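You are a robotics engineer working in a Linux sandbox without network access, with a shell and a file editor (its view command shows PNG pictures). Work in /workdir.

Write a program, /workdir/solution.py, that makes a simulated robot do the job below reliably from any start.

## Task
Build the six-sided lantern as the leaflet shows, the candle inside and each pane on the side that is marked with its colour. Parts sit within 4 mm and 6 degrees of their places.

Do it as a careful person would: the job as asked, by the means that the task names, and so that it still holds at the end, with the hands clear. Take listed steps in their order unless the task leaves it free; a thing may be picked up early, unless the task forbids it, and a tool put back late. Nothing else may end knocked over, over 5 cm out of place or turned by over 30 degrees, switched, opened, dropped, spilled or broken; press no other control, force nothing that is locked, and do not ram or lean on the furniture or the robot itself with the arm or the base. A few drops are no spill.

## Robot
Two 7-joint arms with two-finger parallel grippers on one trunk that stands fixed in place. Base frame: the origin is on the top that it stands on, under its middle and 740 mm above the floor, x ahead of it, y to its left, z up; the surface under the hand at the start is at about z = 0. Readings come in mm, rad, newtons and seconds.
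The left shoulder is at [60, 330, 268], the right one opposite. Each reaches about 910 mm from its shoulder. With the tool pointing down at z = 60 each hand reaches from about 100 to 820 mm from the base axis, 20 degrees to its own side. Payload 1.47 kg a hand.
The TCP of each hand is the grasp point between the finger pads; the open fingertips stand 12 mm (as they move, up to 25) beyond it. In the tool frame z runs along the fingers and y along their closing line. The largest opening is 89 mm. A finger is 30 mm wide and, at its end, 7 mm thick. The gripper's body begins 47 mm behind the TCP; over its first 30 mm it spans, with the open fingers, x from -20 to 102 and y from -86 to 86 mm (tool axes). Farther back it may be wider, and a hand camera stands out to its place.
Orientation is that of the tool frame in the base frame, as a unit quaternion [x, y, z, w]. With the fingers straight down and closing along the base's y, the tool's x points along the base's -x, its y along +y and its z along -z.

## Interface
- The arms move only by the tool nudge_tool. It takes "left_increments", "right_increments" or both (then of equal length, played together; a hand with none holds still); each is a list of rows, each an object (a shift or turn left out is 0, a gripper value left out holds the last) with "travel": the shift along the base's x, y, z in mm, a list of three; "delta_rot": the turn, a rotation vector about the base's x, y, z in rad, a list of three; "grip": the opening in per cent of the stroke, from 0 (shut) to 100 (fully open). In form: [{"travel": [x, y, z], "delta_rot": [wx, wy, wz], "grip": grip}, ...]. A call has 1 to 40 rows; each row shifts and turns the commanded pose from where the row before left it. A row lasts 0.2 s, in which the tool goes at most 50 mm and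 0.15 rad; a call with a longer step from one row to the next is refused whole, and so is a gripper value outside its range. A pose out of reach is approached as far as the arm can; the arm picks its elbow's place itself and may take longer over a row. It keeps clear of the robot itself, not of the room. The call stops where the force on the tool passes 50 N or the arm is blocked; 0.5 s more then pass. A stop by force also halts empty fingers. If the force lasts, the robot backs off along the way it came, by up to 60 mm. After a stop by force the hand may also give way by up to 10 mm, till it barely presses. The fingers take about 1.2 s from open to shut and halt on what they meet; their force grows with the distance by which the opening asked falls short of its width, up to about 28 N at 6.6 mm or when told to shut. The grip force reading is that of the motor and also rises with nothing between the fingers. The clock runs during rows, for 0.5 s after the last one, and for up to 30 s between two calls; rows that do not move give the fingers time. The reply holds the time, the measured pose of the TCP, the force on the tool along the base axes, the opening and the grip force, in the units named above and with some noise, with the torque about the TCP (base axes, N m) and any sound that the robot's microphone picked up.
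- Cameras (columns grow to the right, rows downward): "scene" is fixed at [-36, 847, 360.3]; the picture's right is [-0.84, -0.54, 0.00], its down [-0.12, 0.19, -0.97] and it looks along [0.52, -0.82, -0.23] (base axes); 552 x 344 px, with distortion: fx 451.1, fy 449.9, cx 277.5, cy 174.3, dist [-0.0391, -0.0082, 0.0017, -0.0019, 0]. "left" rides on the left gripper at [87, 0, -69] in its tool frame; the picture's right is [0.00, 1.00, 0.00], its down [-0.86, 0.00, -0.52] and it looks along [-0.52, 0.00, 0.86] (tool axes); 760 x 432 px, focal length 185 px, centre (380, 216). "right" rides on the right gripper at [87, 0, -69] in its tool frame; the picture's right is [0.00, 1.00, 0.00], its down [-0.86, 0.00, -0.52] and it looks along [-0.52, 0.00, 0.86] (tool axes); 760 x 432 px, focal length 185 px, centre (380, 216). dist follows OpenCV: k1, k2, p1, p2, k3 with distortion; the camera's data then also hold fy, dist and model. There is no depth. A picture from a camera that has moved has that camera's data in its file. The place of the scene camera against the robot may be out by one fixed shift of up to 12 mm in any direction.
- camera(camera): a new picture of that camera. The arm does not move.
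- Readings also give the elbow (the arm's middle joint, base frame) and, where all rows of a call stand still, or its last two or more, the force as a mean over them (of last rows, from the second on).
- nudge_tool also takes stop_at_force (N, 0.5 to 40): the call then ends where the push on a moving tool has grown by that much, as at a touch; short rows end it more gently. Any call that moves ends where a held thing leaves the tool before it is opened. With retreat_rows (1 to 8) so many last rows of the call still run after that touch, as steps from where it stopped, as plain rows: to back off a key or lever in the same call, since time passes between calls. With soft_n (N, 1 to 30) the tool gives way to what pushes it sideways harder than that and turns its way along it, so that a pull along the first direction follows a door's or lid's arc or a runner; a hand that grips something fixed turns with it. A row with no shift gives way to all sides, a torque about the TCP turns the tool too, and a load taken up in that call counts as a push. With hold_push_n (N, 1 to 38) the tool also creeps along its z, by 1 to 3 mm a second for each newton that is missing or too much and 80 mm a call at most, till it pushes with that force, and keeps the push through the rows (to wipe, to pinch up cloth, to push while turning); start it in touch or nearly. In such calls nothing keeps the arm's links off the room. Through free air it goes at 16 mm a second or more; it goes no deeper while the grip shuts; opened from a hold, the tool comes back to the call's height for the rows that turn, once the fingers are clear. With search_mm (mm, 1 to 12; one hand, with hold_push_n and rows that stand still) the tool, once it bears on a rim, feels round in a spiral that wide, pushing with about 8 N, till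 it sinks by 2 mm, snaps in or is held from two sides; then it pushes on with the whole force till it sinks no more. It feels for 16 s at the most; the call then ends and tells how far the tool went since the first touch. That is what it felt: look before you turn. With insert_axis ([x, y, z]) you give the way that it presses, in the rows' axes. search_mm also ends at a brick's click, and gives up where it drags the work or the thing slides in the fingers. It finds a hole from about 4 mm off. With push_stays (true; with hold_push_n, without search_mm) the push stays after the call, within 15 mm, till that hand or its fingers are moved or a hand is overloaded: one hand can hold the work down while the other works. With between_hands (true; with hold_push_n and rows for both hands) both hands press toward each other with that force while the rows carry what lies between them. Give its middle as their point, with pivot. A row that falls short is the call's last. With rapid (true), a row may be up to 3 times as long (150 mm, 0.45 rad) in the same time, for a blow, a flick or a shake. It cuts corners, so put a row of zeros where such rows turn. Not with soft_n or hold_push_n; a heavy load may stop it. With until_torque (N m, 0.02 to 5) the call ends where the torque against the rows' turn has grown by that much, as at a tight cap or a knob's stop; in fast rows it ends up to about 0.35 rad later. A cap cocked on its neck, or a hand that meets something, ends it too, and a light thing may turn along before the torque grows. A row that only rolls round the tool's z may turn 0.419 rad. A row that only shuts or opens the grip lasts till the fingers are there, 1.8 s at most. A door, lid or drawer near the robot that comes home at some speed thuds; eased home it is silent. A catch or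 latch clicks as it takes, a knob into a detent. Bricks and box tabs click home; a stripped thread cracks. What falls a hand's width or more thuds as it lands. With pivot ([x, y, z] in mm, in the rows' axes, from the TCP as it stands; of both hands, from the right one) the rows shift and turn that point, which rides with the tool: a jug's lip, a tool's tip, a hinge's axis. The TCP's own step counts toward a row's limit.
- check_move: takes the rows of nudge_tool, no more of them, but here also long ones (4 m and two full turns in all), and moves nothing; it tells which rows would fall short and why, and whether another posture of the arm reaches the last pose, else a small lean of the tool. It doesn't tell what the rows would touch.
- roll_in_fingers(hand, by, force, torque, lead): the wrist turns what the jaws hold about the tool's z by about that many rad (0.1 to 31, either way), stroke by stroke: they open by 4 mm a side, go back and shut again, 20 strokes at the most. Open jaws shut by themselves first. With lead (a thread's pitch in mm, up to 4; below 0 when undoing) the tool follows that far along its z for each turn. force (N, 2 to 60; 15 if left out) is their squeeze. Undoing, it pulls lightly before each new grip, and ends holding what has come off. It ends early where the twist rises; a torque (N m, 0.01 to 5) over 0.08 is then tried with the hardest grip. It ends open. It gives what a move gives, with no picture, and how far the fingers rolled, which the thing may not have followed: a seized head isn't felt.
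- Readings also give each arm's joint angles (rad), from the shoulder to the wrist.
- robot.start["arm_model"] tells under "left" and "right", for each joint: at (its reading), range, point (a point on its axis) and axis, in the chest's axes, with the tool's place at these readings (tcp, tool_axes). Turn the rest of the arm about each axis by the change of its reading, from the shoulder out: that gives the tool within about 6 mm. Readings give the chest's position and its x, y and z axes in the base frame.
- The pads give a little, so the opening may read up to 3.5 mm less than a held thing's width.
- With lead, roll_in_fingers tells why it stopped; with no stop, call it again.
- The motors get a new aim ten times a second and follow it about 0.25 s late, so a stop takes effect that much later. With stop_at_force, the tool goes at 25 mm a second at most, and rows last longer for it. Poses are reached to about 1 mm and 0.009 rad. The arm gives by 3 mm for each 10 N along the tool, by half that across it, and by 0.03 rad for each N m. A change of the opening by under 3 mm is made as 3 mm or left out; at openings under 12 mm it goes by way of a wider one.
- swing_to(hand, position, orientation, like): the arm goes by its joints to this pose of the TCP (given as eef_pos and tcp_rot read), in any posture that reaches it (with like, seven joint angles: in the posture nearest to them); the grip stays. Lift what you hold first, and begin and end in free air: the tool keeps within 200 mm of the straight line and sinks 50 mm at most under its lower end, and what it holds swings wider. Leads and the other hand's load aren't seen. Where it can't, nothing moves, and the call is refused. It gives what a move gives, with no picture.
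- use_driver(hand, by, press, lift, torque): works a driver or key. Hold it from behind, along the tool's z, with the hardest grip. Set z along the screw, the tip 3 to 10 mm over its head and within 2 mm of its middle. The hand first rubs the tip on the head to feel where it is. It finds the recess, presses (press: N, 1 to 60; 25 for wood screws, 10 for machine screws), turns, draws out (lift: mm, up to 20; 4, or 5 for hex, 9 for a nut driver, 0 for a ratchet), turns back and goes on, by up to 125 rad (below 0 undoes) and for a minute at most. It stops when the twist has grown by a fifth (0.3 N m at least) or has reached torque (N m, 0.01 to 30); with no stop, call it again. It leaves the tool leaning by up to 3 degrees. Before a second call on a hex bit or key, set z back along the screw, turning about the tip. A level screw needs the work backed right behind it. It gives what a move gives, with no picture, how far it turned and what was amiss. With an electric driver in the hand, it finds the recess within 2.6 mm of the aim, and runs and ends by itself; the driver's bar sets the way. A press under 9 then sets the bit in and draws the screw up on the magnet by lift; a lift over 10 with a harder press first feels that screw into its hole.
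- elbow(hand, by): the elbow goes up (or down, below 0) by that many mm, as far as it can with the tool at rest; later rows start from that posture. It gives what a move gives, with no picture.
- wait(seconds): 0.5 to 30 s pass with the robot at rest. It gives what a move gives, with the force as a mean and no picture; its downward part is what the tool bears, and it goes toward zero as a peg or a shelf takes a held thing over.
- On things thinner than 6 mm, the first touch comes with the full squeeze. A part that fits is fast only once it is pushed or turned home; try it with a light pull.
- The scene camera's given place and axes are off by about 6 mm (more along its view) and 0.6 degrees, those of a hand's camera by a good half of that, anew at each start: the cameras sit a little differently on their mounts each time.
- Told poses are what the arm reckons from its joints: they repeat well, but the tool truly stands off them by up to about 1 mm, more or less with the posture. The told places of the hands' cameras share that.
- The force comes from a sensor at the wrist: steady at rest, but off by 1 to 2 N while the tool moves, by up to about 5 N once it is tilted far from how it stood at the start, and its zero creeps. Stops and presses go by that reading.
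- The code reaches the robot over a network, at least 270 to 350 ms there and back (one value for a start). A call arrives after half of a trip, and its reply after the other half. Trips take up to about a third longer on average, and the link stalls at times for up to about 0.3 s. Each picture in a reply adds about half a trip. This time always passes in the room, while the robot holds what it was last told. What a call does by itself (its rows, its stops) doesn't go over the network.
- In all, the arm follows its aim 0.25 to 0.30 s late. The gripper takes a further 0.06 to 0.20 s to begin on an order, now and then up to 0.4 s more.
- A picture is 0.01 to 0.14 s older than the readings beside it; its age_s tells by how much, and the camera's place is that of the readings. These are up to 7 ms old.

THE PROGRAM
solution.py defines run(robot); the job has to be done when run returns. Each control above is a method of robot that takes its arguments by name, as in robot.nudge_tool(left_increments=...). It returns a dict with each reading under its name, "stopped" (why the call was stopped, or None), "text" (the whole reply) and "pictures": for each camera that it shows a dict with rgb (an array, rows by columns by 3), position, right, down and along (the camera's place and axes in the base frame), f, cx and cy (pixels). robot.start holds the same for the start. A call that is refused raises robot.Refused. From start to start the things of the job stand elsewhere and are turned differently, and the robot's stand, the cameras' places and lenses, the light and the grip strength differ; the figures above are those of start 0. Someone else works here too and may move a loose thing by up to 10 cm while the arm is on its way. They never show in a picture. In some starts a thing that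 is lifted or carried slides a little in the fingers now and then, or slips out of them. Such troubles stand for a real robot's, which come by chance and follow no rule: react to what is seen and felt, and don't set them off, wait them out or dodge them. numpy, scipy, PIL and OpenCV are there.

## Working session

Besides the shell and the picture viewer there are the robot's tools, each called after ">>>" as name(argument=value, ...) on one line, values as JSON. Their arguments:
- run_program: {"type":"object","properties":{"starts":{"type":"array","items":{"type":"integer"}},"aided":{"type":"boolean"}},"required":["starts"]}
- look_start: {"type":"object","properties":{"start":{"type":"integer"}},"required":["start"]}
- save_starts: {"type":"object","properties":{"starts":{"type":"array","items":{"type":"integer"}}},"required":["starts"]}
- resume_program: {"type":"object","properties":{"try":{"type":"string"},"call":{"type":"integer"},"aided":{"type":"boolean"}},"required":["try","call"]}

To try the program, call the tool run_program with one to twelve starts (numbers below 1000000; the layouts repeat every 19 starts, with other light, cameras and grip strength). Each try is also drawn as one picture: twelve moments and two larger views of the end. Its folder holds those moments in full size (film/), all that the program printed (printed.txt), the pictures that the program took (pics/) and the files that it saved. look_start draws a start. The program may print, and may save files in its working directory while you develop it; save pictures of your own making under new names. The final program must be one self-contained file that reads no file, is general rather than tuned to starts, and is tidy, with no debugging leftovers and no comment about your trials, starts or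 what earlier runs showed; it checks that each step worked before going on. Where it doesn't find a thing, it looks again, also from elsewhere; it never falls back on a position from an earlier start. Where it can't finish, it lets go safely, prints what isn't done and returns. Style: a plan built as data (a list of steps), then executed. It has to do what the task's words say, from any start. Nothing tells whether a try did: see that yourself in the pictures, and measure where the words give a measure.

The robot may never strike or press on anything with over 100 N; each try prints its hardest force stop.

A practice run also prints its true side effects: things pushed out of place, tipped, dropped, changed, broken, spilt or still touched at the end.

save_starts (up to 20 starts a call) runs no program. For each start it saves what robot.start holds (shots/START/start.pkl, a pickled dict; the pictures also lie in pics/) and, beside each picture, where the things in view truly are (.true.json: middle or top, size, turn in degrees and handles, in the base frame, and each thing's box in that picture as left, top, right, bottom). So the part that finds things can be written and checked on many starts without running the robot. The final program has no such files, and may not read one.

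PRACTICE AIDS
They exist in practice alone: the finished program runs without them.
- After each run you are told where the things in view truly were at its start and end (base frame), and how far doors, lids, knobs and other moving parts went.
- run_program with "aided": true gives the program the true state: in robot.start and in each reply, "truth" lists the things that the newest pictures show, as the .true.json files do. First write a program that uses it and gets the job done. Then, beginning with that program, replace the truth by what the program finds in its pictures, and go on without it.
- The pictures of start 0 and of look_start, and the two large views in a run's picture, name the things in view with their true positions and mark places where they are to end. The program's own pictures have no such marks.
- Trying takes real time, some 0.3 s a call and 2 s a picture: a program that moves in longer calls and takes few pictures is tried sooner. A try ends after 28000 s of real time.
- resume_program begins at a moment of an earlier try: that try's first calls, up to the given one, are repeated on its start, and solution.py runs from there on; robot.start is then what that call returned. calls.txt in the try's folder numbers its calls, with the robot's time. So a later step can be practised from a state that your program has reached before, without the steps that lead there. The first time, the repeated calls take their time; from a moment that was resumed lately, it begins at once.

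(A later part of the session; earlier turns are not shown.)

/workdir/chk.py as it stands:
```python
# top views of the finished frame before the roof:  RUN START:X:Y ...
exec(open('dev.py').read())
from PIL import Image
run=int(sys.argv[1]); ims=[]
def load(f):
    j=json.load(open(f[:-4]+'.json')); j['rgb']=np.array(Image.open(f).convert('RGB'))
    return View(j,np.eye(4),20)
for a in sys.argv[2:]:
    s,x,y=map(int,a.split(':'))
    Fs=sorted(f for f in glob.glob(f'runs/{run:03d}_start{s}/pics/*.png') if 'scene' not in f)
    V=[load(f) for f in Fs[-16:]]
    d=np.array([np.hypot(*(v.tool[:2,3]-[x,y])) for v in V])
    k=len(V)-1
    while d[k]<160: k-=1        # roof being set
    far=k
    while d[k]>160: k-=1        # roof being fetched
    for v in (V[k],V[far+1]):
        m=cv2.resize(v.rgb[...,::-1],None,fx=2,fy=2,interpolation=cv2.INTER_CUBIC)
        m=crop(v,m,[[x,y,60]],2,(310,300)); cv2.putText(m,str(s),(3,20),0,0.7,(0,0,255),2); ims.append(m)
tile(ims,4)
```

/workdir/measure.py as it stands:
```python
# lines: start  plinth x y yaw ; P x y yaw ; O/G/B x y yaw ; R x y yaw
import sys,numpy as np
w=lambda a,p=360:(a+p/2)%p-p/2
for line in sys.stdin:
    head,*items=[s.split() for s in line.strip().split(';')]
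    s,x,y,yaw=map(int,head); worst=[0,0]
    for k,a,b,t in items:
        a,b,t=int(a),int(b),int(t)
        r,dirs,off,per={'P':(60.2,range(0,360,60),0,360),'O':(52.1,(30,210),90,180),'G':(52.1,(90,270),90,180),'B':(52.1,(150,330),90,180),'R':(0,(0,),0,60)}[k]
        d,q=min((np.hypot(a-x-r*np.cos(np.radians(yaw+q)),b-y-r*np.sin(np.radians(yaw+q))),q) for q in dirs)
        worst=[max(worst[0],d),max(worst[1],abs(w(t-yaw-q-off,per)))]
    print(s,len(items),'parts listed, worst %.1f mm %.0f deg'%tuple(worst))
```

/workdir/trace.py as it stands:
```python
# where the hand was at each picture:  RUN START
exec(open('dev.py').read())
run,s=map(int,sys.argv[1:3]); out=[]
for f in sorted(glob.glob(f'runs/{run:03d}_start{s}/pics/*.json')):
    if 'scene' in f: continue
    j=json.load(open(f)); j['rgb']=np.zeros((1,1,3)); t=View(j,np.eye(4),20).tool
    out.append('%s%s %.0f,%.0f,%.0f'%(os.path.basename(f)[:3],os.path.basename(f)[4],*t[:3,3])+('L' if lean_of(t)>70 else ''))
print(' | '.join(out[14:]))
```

>>> run_program(starts=[148,149,150,151,152,153,155,156,159])

```text
start 148: the program ran to its end; ended at 832 s after 437 calls; force stops 0; side effects: none; picture: runs/081_start148/film.png
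truly, at the start (base frame, mm): lantern plinth middle [200.0, -16.0, 11.0], turned -12.0 degrees; lantern post middle [306.0, 285.0, 70.0], turned -122.0 degrees; lantern post middle [277.0, 239.0, 70.0], turned -122.0 degrees; lantern post middle [248.0, 192.0, 70.0], turned -122.0 degrees; lantern post middle [357.0, 254.0, 70.0], turned -122.0 degrees; lantern post middle [328.0, 207.0, 70.0], turned -122.0 degrees; lantern post middle [299.0, 160.0, 70.0], turned -122.0 degrees; orange pane middle [223.0, -163.0, 62.0], turned -120.0 degrees; green pane middle [271.0, -190.0, 62.0], turned -120.0 degrees; blue pane middle [181.0, -236.0, 62.0], turned -120.0 degrees; orange pane middle [277.0, -291.0, 62.0], turned -120.0 degrees; green pane middle [315.0, -216.0, 62.0], turned -120.0 degrees; blue pane middle [229.0, -263.0, 62.0], turned -120.0 degrees; flameless votive middle [389.0, 9.0, 34.0], turned 44.0 degrees; lantern roof middle [520.0, 326.0, 51.0], turned 45.0 degrees; leaflet middle [657.0, -35.0, 133.0], turned -88.0 degrees
truly, at the end (base frame, mm): lantern plinth middle [200.0, -16.0, 11.0], turned -12.0 degrees; lantern post middle [161.0, -61.0, 70.0], turned -132.0 degrees; lantern post middle [219.0, -73.0, 70.0], turned -73.0 degrees; lantern post middle [259.0, -28.0, 70.0], turned -12.0 degrees; lantern post middle [240.0, 29.0, 70.0], turned 48.0 degrees; orange pane middle [250.0, -1.0, 76.0], turned -72.0 degrees; green pane middle [190.0, -66.0, 76.0], turned 168.0 degrees; blue pane middle [239.0, -51.0, 76.0], turned -132.0 degrees; lantern roof middle [201.0, -17.0, 173.0], turned -12.0 degrees; post holder middle [302.0, 223.0, 11.0], turned -122.0 degrees; pane holder middle [248.0, -226.0, 12.0], turned -120.0 degrees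; leaflet middle [657.0, -35.0, 133.0], turned -88.0 degrees
The lantern is built.

start 149: the program ran to its end; ended at 1033 s after 501 calls; force stops 0; side effects: none; picture: runs/081_start149/film.png
truly, at the start (base frame, mm): lantern plinth middle [290.0, 22.0, 11.0], turned 19.0 degrees; lantern post middle [271.0, 306.0, 70.0], turned -105.0 degrees; lantern post middle [257.0, 253.0, 70.0], turned -105.0 degrees; lantern post middle [243.0, 200.0, 70.0], turned -105.0 degrees; lantern post middle [329.0, 291.0, 70.0], turned -105.0 degrees; lantern post middle [315.0, 238.0, 70.0], turned -105.0 degrees; lantern post middle [301.0, 184.0, 70.0], turned -105.0 degrees; orange pane middle [188.0, -142.0, 62.0], turned -114.0 degrees; green pane middle [238.0, -164.0, 62.0], turned -114.0 degrees; blue pane middle [154.0, -218.0, 62.0], turned -114.0 degrees; orange pane middle [254.0, -264.0, 62.0], turned -114.0 degrees; green pane middle [285.0, -186.0, 62.0], turned -114.0 degrees; blue pane middle [204.0, -241.0, 62.0], turned -114.0 degrees; flameless votive middle [459.0, 84.0, 34.0], turned 147.0 degrees; lantern roof middle [506.0, 301.0, 51.0], turned 92.0 degrees; post holder middle [286.0, 245.0, 11.0], turned -105.0 degrees
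truly, at the end (base frame, mm): lantern plinth middle [290.0, 22.0, 11.0], turned 19.0 degrees; lantern post middle [234.0, 2.0, 70.0], turned -161.0 degrees; lantern post middle [245.0, 61.0, 70.0], turned 139.0 degrees; lantern post middle [279.0, -37.0, 70.0], turned -100.0 degrees; lantern post middle [347.0, 41.0, 70.0], turned 20.0 degrees; lantern post middle [301.0, 81.0, 70.0], turned 79.0 degrees; lantern post middle [336.0, -18.0, 70.0], turned -41.0 degrees; green pane middle [308.0, -27.0, 76.0], turned -161.0 degrees; blue pane middle [342.0, 12.0, 76.0], turned -101.0 degrees; orange pane middle [257.0, -18.0, 76.0], turned -41.0 degrees; blue pane middle [239.0, 31.0, 76.0], turned -100.0 degrees; lantern roof middle [291.0, 21.0, 173.0], turned 19.0 degrees; post holder middle [286.0, 245.0, 11.0], turned -105.0 degrees; pane holder middle [219.0, -202.0, 12.0], turned -114.0 degrees; leaflet middle [629.0, -50.0, 133.0], turned -90.0 degrees
roof: the left arm did not get there (stopped in row 4 (left hand): the held thing left the tool; the commanded pose is now the measured one)
The lantern is built.

start 150: the program ran to its end; ended at 902 s after 441 calls; force stops 0; side effects: none; picture: runs/081_start150/film.png
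truly, at the start (base frame, mm): lantern plinth middle [366.0, 42.0, 11.0], turned -26.0 degrees; lantern post middle [257.0, 358.0, 70.0], turned -103.0 degrees; lantern post middle [245.0, 304.0, 70.0], turned -103.0 degrees; lantern post middle [232.0, 251.0, 70.0], turned -103.0 degrees; lantern post middle [316.0, 344.0, 70.0], turned -103.0 degrees; lantern post middle [303.0, 290.0, 70.0], turned -103.0 degrees; lantern post middle [291.0, 237.0, 70.0], turned -103.0 degrees; orange pane middle [354.0, -127.0, 62.0], turned -93.0 degrees; green pane middle [408.0, -129.0, 62.0], turned -93.0 degrees; blue pane middle [350.0, -211.0, 62.0], turned -93.0 degrees; orange pane middle [460.0, -216.0, 62.0], turned -93.0 degrees; green pane middle [460.0, -132.0, 62.0], turned -93.0 degrees; blue pane middle [405.0, -213.0, 62.0], turned -93.0 degrees; flameless votive middle [221.0, 164.0, 34.0], turned -90.0 degrees; lantern roof middle [493.0, 341.0, 51.0], turned -30.0 degrees; pane holder middle [405.0, -171.0, 12.0], turned -93.0 degrees
truly, at the end (base frame, mm): lantern plinth middle [367.0, 42.0, 11.0], turned -26.0 degrees; lantern post middle [370.0, -18.0, 70.0], turned -86.0 degrees; lantern post middle [313.0, 68.0, 70.0], turned 154.0 degrees; lantern post middle [317.0, 8.0, 70.0], turned -146.0 degrees; lantern post middle [420.0, 15.0, 70.0], turned -26.0 degrees; lantern post middle [362.0, 102.0, 70.0], turned 94.0 degrees; lantern post middle [417.0, 75.0, 70.0], turned 34.0 degrees; orange pane middle [315.0, 39.0, 76.0], turned -86.0 degrees; green pane middle [344.0, -5.0, 76.0], turned 154.0 degrees; blue pane middle [396.0, -1.0, 76.0], turned -147.0 degrees; orange pane middle [419.0, 44.0, 76.0], turned -87.0 degrees; blue pane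 middle [338.0, 85.0, 76.0], turned -146.0 degrees; lantern roof middle [366.0, 41.0, 173.0], turned -87.0 degrees; pane holder middle [404.0, -171.0, 12.0], turned -93.0 degrees; post holder middle [274.0, 297.0, 11.0], turned -103.0 degrees; leaflet middle [626.0, -17.0, 133.0], turned -88.0 degrees
The lantern is built.

start 151: the program ran to its end; ended at 1068 s after 523 calls; force stops 0; side effects: none; picture: runs/081_start151/film.png
truly, at the start (base frame, mm): lantern plinth middle [177.0, -45.0, 11.0], turned -100.0 degrees; lantern post middle [197.0, 261.0, 70.0], turned -93.0 degrees; lantern post middle [194.0, 207.0, 70.0], turned -93.0 degrees; lantern post middle [191.0, 152.0, 70.0], turned -93.0 degrees; lantern post middle [257.0, 258.0, 70.0], turned -93.0 degrees; lantern post middle [254.0, 203.0, 70.0], turned -93.0 degrees; lantern post middle [251.0, 148.0, 70.0], turned -93.0 degrees; orange pane middle [419.0, -149.0, 62.0], turned -122.0 degrees; green pane middle [466.0, -179.0, 62.0], turned -122.0 degrees; blue pane middle [374.0, -220.0, 62.0], turned -122.0 degrees; orange pane middle [467.0, -279.0, 62.0], turned -122.0 degrees; green pane middle [509.0, -206.0, 62.0], turned -122.0 degrees; blue pane middle [421.0, -250.0, 62.0], turned -122.0 degrees; flameless votive middle [348.0, 46.0, 34.0], turned 75.0 degrees; lantern roof middle [582.0, 303.0, 51.0], turned 7.0 degrees; pane holder middle [442.0, -213.0, 12.0], turned -122.0 degrees
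truly, at the end (base frame, mm): lantern plinth middle [177.0, -45.0, 11.0], turned -100.0 degrees; lantern post middle [166.0, -104.0, 70.0], turned -100.0 degrees; lantern post middle [234.0, -25.0, 70.0], turned 20.0 degrees; lantern post middle [223.0, -84.0, 70.0], turned -40.0 degrees; orange pane middle [195.0, -94.0, 76.0], turned -160.0 degrees; green pane middle [229.0, -54.0, 76.0], turned -100.0 degrees; blue pane middle [211.0, -6.0, 76.0], turned -40.0 degrees; lantern roof middle [177.0, -47.0, 173.0], turned -41.0 degrees; pane holder middle [442.0, -213.0, 12.0], turned -122.0 degrees; post holder middle [224.0, 205.0, 11.0], turned -93.0 degrees; leaflet middle [662.0, -41.0, 133.0], turned -90.0 degrees
The lantern is built.

start 152: the program ran to its end; ended at 852 s after 433 calls; force stops 0; side effects: none; picture: runs/081_start152/film.png
truly, at the start (base frame, mm): lantern plinth middle [448.0, 64.0, 11.0], turned -6.0 degrees; lantern post middle [193.0, 278.0, 70.0], turned -59.0 degrees; lantern post middle [222.0, 231.0, 70.0], turned -59.0 degrees; lantern post middle [250.0, 184.0, 70.0], turned -59.0 degrees; lantern post middle [245.0, 309.0, 70.0], turned -59.0 degrees; lantern post middle [273.0, 262.0, 70.0], turned -59.0 degrees; lantern post middle [302.0, 215.0, 70.0], turned -59.0 degrees; orange pane middle [415.0, -73.0, 62.0], turned -103.0 degrees; green pane middle [469.0, -86.0, 62.0], turned -103.0 degrees; blue pane middle [396.0, -155.0, 62.0], turned -103.0 degrees; orange pane middle [503.0, -181.0, 62.0], turned -103.0 degrees; green pane middle [518.0, -98.0, 62.0], turned -103.0 degrees; blue pane middle [449.0, -168.0, 62.0], turned -103.0 degrees; flameless votive middle [222.0, 70.0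, 34.0], turned -107.0 degrees; lantern roof middle [539.0, 352.0, 51.0], turned 161.0 degrees; pane holder middle [457.0, -127.0, 12.0], turned -103.0 degrees
truly, at the end (base frame, mm): lantern plinth middle [448.0, 64.0, 11.0], turned -6.0 degrees; lantern post middle [414.0, 16.0, 70.0], turned -126.0 degrees; lantern post middle [508.0, 58.0, 70.0], turned -6.0 degrees; lantern post middle [473.0, 10.0, 70.0], turned -65.0 degrees; lantern post middle [389.0, 70.0, 70.0], turned 174.0 degrees; lantern post middle [424.0, 119.0, 70.0], turned 114.0 degrees; blue pane middle [406.0, 95.0, 76.0], turned -126.0 degrees; orange pane middle [401.0, 43.0, 76.0], turned -66.0 degrees; green pane middle [443.0, 12.0, 76.0], turned 174.0 degrees; blue pane middle [491.0, 34.0, 76.0], turned -126.0 degrees; lantern roof middle [449.0, 63.0, 173.0], turned 115.0 degrees; post holder middle [247.0, 247.0, 11.0], turned -59.0 degrees; pane holder middle [456.0, -127.0, 12.0], turned -103.0 degrees
The lantern is built.

start 153: the program ran to its end; ended at 910 s after 448 calls; force stops 0; side effects: none; picture: runs/081_start153/film.png
truly, at the start (base frame, mm): lantern plinth middle [226.0, 97.0, 11.0], turned 67.0 degrees; lantern post middle [212.0, 414.0, 70.0], turned -92.0 degrees; lantern post middle [210.0, 359.0, 70.0], turned -92.0 degrees; lantern post middle [208.0, 304.0, 70.0], turned -92.0 degrees; lantern post middle [272.0, 411.0, 70.0], turned -92.0 degrees; lantern post middle [270.0, 356.0, 70.0], turned -92.0 degrees; lantern post middle [268.0, 301.0, 70.0], turned -92.0 degrees; orange pane middle [314.0, -153.0, 62.0], turned -62.0 degrees; green pane middle [363.0, -127.0, 62.0], turned -62.0 degrees; blue pane middle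 [353.0, -227.0, 62.0], turned -62.0 degrees; orange pane middle [450.0, -176.0, 62.0], turned -62.0 degrees; green pane middle [408.0, -103.0, 62.0], turned -62.0 degrees; blue pane middle [402.0, -202.0, 62.0], turned -62.0 degrees; flameless votive middle [359.0, 79.0, 34.0], turned -90.0 degrees; lantern roof middle [427.0, 453.0, 51.0], turned 74.0 degrees; leaflet middle [597.0, -19.0, 133.0], turned -90.0 degrees
truly, at the end (base frame, mm): lantern plinth middle [226.0, 97.0, 11.0], turned 67.0 degrees; lantern post middle [190.0, 145.0, 70.0], turned 128.0 degrees; lantern post middle [203.0, 42.0, 70.0], turned -113.0 degrees; lantern post middle [262.0, 49.0, 70.0], turned -53.0 degrees; lantern post middle [286.0, 105.0, 70.0], turned 7.0 degrees; lantern post middle [250.0, 152.0, 70.0], turned 66.0 degrees; orange pane middle [232.0, 46.0, 76.0], turned -173.0 degrees; green pane middle [274.0, 77.0, 76.0], turned -113.0 degrees; blue pane middle [268.0, 129.0, 76.0], turned 126.0 degrees; orange pane middle [220.0, 149.0, 76.0], turned 7.0 degrees; green pane middle [178.0, 118.0, 76.0], turned -113.0 degrees; lantern roof middle [226.0, 98.0, 173.0], turned 7.0 degrees; pane holder middle [381.0, -165.0, 12.0], turned -62.0 degrees; post holder middle [240.0, 358.0, 11.0], turned -92.0 degrees; leaflet middle [597.0, -19.0, 133.0], turned -90.0 degrees
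green pane: the right arm did not get there (out of reach)
The lantern is built.

start 155: the program ran to its end; ended at 875 s after 450 calls; force stops 0; side effects: none; picture: runs/081_start155/film.png
truly, at the start (base frame, mm): lantern plinth middle [429.0, -2.0, 11.0], turned 180.0 degrees; lantern post middle [156.0, 172.0, 70.0], turned -62.0 degrees; lantern post middle [182.0, 123.0, 70.0], turned -62.0 degrees; lantern post middle [207.0, 74.0, 70.0], turned -62.0 degrees; lantern post middle [209.0, 200.0, 70.0], turned -62.0 degrees; lantern post middle [235.0, 151.0, 70.0], turned -62.0 degrees; lantern post middle [260.0, 102.0, 70.0], turned -62.0 degrees; orange pane middle [359.0, -189.0, 62.0], turned -123.0 degrees; green pane middle [406.0, -219.0, 62.0], turned -123.0 degrees; blue pane middle [314.0, -260.0, 62.0], turned -123.0 degrees; orange pane middle [406.0, -319.0, 62.0], turned -123.0 degrees; green pane middle [449.0, -247.0, 62.0], turned -123.0 degrees; blue pane middle [360.0, -290.0, 62.0], turned -123.0 degrees; flameless votive middle [260.0, -4.0, 34.0], turned -114.0 degrees; lantern roof middle [457.0, 353.0, 51.0], turned -152.0 degrees; pane holder middle [381.0, -253.0, 12.0], turned -123.0 degrees
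truly, at the end (base frame, mm): lantern plinth middle [429.0, -2.0, 11.0], turned 180.0 degrees; lantern post middle [399.0, -54.0, 70.0], turned -120.0 degrees; lantern post middle [459.0, -54.0, 70.0], turned -60.0 degrees; lantern post middle [460.0, 50.0, 70.0], turned 59.0 degrees; lantern post middle [369.0, -2.0, 70.0], turned 180.0 degrees; lantern post middle [400.0, 50.0, 70.0], turned 120.0 degrees; lantern post middle [489.0, -2.0, 70.0], turned -1.0 degrees; green pane middle [429.0, -54.0, 76.0], turned 180.0 degrees; blue pane middle [474.0, -28.0, 76.0], turned -120.0 degrees; green pane middle [430.0, 50.0, 76.0], turned 179.0 degrees; blue pane middle [384.0, 24.0, 76.0], turned -121.0 degrees; lantern roof middle [428.0, -1.0, 173.0], turned -180.0 degrees; pane holder middle [381.0, -253.0, 12.0], turned -123.0 degrees; post holder middle [208.0, 137.0, 11.0], turned -62.0 degrees; leaflet middle [658.0, -32.0, 133.0], turned -91.0 degrees
The lantern is built.

start 156: the program ran to its end; ended at 857 s after 438 calls; force stops 0; side effects: none; picture: runs/081_start156/film.png
truly, at the start (base frame, mm): lantern plinth middle [349.0, 17.0, 11.0], turned 174.0 degrees; lantern post middle [285.0, 320.0, 70.0], turned -90.0 degrees; lantern post middle [285.0, 265.0, 70.0], turned -90.0 degrees; lantern post middle [285.0, 210.0, 70.0], turned -90.0 degrees; lantern post middle [345.0, 320.0, 70.0], turned -90.0 degrees; lantern post middle [345.0, 265.0, 70.0], turned -90.0 degrees; lantern post middle [345.0, 210.0, 70.0], turned -90.0 degrees; orange pane middle [221.0, -142.0, 62.0], turned -101.0 degrees; green pane middle [275.0, -153.0, 62.0], turned -101.0 degrees; blue pane middle [205.0, -224.0, 62.0], turned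 -101.0 degrees; orange pane middle [313.0, -246.0, 62.0], turned -101.0 degrees; green pane middle [326.0, -163.0, 62.0], turned -101.0 degrees; blue pane middle [259.0, -235.0, 62.0], turned -101.0 degrees; flameless votive middle [202.0, 139.0, 34.0], turned -78.0 degrees; lantern roof middle [450.0, 224.0, 51.0], turned -92.0 degrees; post holder middle [315.0, 265.0, 11.0], turned -90.0 degrees
truly, at the end (base frame, mm): lantern plinth middle [349.0, 17.0, 11.0], turned 174.0 degrees; lantern post middle [289.0, 23.0, 70.0], turned 175.0 degrees; lantern post middle [325.0, 72.0, 70.0], turned 114.0 degrees; lantern post middle [314.0, -32.0, 70.0], turned -126.0 degrees; lantern post middle [384.0, 66.0, 70.0], turned 54.0 degrees; lantern post middle [409.0, 11.0, 70.0], turned -5.0 degrees; lantern post middle [374.0, -38.0, 70.0], turned -66.0 degrees; green pane middle [345.0, -34.0, 76.0], turned 174.0 degrees; blue pane middle [391.0, -14.0, 76.0], turned -125.0 degrees; green pane middle [354.0, 69.0, 76.0], turned 174.0 degrees; blue pane middle [307.0, 48.0, 76.0], turned -126.0 degrees; lantern roof middle [349.0, 16.0, 173.0], turned -126.0 degrees; post holder middle [315.0, 265.0, 11.0], turned -90.0 degrees; pane holder middle [265.0, -194.0, 12.0], turned -102.0 degrees
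The lantern is built.

start 159: the program ran to its end; ended at 878 s after 450 calls; force stops 0; side effects: none; picture: runs/081_start159/film.png
truly, at the start (base frame, mm): lantern plinth middle [416.0, -73.0, 11.0], turned 37.0 degrees; lantern post middle [302.0, 247.0, 70.0], turned -107.0 degrees; lantern post middle [286.0, 195.0, 70.0], turned -107.0 degrees; lantern post middle [270.0, 142.0, 70.0], turned -107.0 degrees; lantern post middle [360.0, 230.0, 70.0], turned -107.0 degrees; lantern post middle [343.0, 177.0, 70.0], turned -107.0 degrees; lantern post middle [327.0, 124.0, 70.0], turned -107.0 degrees; orange pane middle [321.0, -291.0, 62.0], turned -62.0 degrees; green pane middle [370.0, -265.0, 62.0], turned -62.0 degrees; blue pane middle [361.0, -365.0, 62.0], turned -62.0 degrees; orange pane middle [458.0, -312.0, 62.0], turned -62.0 degrees; green pane middle [415.0, -240.0, 62.0], turned -62.0 degrees; blue pane middle [410.0, -338.0, 62.0], turned -62.0 degrees; flameless votive middle [249.0, 34.0, 34.0], turned 75.0 degrees; lantern roof middle [508.0, 258.0, 51.0], turned 140.0 degrees; pane holder middle [388.0, -302.0, 12.0], turned -62.0 degrees
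truly, at the end (base frame, mm): lantern plinth middle [415.0, -74.0, 11.0], turned 37.0 degrees; lantern post middle [360.0, -51.0, 70.0], turned 157.0 degrees; lantern post middle [368.0, -110.0, 70.0], turned -143.0 degrees; lantern post middle [423.0, -133.0, 70.0], turned -83.0 degrees; lantern post middle [408.0, -14.0, 70.0], turned 98.0 degrees; lantern post middle [463.0, -37.0, 70.0], turned 36.0 degrees; lantern post middle [471.0, -97.0, 70.0], turned -24.0 degrees; orange pane middle [396.0, -121.0, 76.0], turned -23.0 degrees; green pane middle [447.0, -116.0, 76.0], turned 38.0 degrees; orange pane middle [436.0, -25.0, 76.0], turned -22.0 degrees; green pane middle [384.0, -32.0, 76.0], turned 37.0 degrees; blue pane middle [364.0, -80.0, 76.0], turned 98.0 degrees; lantern roof middle [415.0, -74.0, 173.0], turned 97.0 degrees; pane holder middle [387.0, -303.0, 12.0], turned -61.0 degrees; post holder middle [315.0, 186.0, 11.0], turned -107.0 degrees; leaflet middle [653.0, -119.0, 133.0], turned -90.0 degrees
The lantern is built.
```

```bash
cd /workdir && export OMP_NUM_THREADS=1 && python measure.py <<'E'
148 200 -16 -12;P 161 -61 -132;P 219 -73 -73;P 259 -28 -12;P 240 29 48;O 250 -1 -72;G 190 -66 168;B 239 -51 -132;R 201 -17 -12
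149 290 22 19;P 234 2 -161;P 245 61 139;P 279 -37 -100;P 347 41 20;P 301 81 79;P 336 -18 -41;G 308 -27 -161;B 342 12 -101;O 257 -18 -41;B 239 31 -100;R 291 21 19
150 367 42 -26;P 370 -18 -86;P 313 68 154;P 317 8 -146;P 420 15 -26;P 362 102 94;P 417 75 34;O 315 39 -86;G 344 -5 154;B 396 -1 -147;O 419 44 -87;B 338 85 -146;R 366 41 -87
151 177 -45 -100;P 166 -104 -100;P 234 -25 20;P 223 -84 -40;O 195 -94 -160;G 229 -54 -100;B 211 -6 -40;R 177 -47 -41
152 448 64 -6;P 414 16 -126;P 508 58 -6;P 473 10 -65;P 389 70 174;P 424 119 114;B 406 95 -126;O 401 43 -66;G 443 12 174;B 491 34 -126;R 449 63 115
153 226 97 67;P 190 145 128;P 203 42 -113;P 262 49 -53;P 286 105 7;P 250 152 66;O 232 46 -173;G 274 77 -113;B 268 129 126;O 220 149 7;G 178 118 -113;R 226 98 7
155 429 -2 180;P 399 -54 -120;P 459 -54 -60;P 460 50 59;P 369 -2 180;P 400 50 120;P 489 -2 -1;G 429 -54 180;B 474 -28 -120;G 430 50 179;B 384 24 -121;R 428 -1 -180
156 349 17 174;P 289 23 175;P 325 72 114;P 314 -32 -126;P 384 66 54;P 409 11 -5;P 374 -38 -66;G 345 -34 174;B 391 -14 -125;G 354 69 174;B 307 48 -126;R 349 16 -126
159 415 -74 37;P 360 -51 157;P 368 -110 -143;P 423 -133 -83;P 408 -14 98;P 463 -37 36;P 471 -97 -24;O 396 -121 -23;G 447 -116 38;O 436 -25 -22;G 384 -32 37;B 364 -80 98;R 415 -74 97
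E
python chk.py 81 148:200:-16 149:290:22 150:367:42 151:177:-45 152:448:64 153:226:97 155:429:-2 156:349:17 159:415:-74; for s in 148 149 150 151 152 153 155 156 159; do echo $s $(python trace.py 81 $s | grep -c L); done; cmp solution.py runs/081_start159/solution.py && echo identical
```

```text
148 8 parts listed, worst 1.4 mm 1 deg
149 11 parts listed, worst 1.4 mm 1 deg
150 12 parts listed, worst 1.6 mm 1 deg
151 7 parts listed, worst 2.0 mm 1 deg
152 10 parts listed, worst 1.6 mm 1 deg
153 11 parts listed, worst 1.0 mm 1 deg
155 11 parts listed, worst 1.4 mm 1 deg
156 11 parts listed, worst 1.7 mm 1 deg
159 12 parts listed, worst 1.7 mm 1 deg
148 0
149 1
150 1
151 1
152 0
153 1
155 0
156 0
159 0
identical
```

View /workdir/v.png

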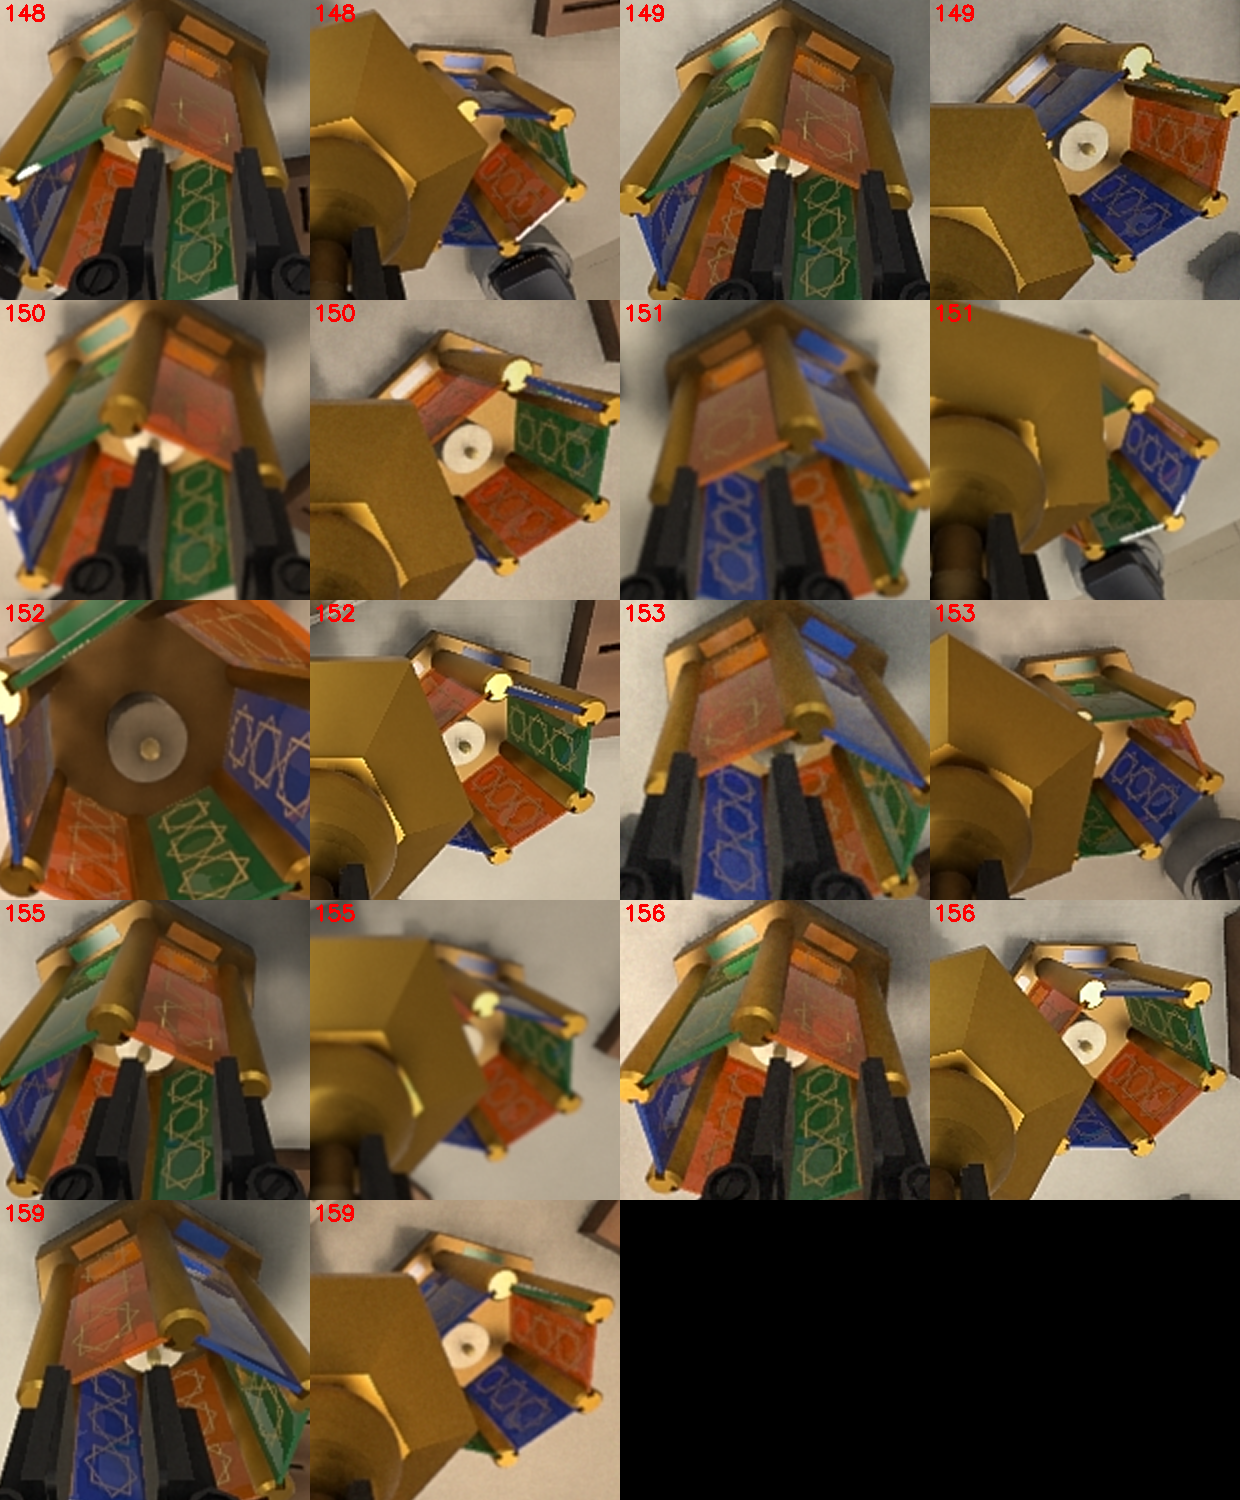

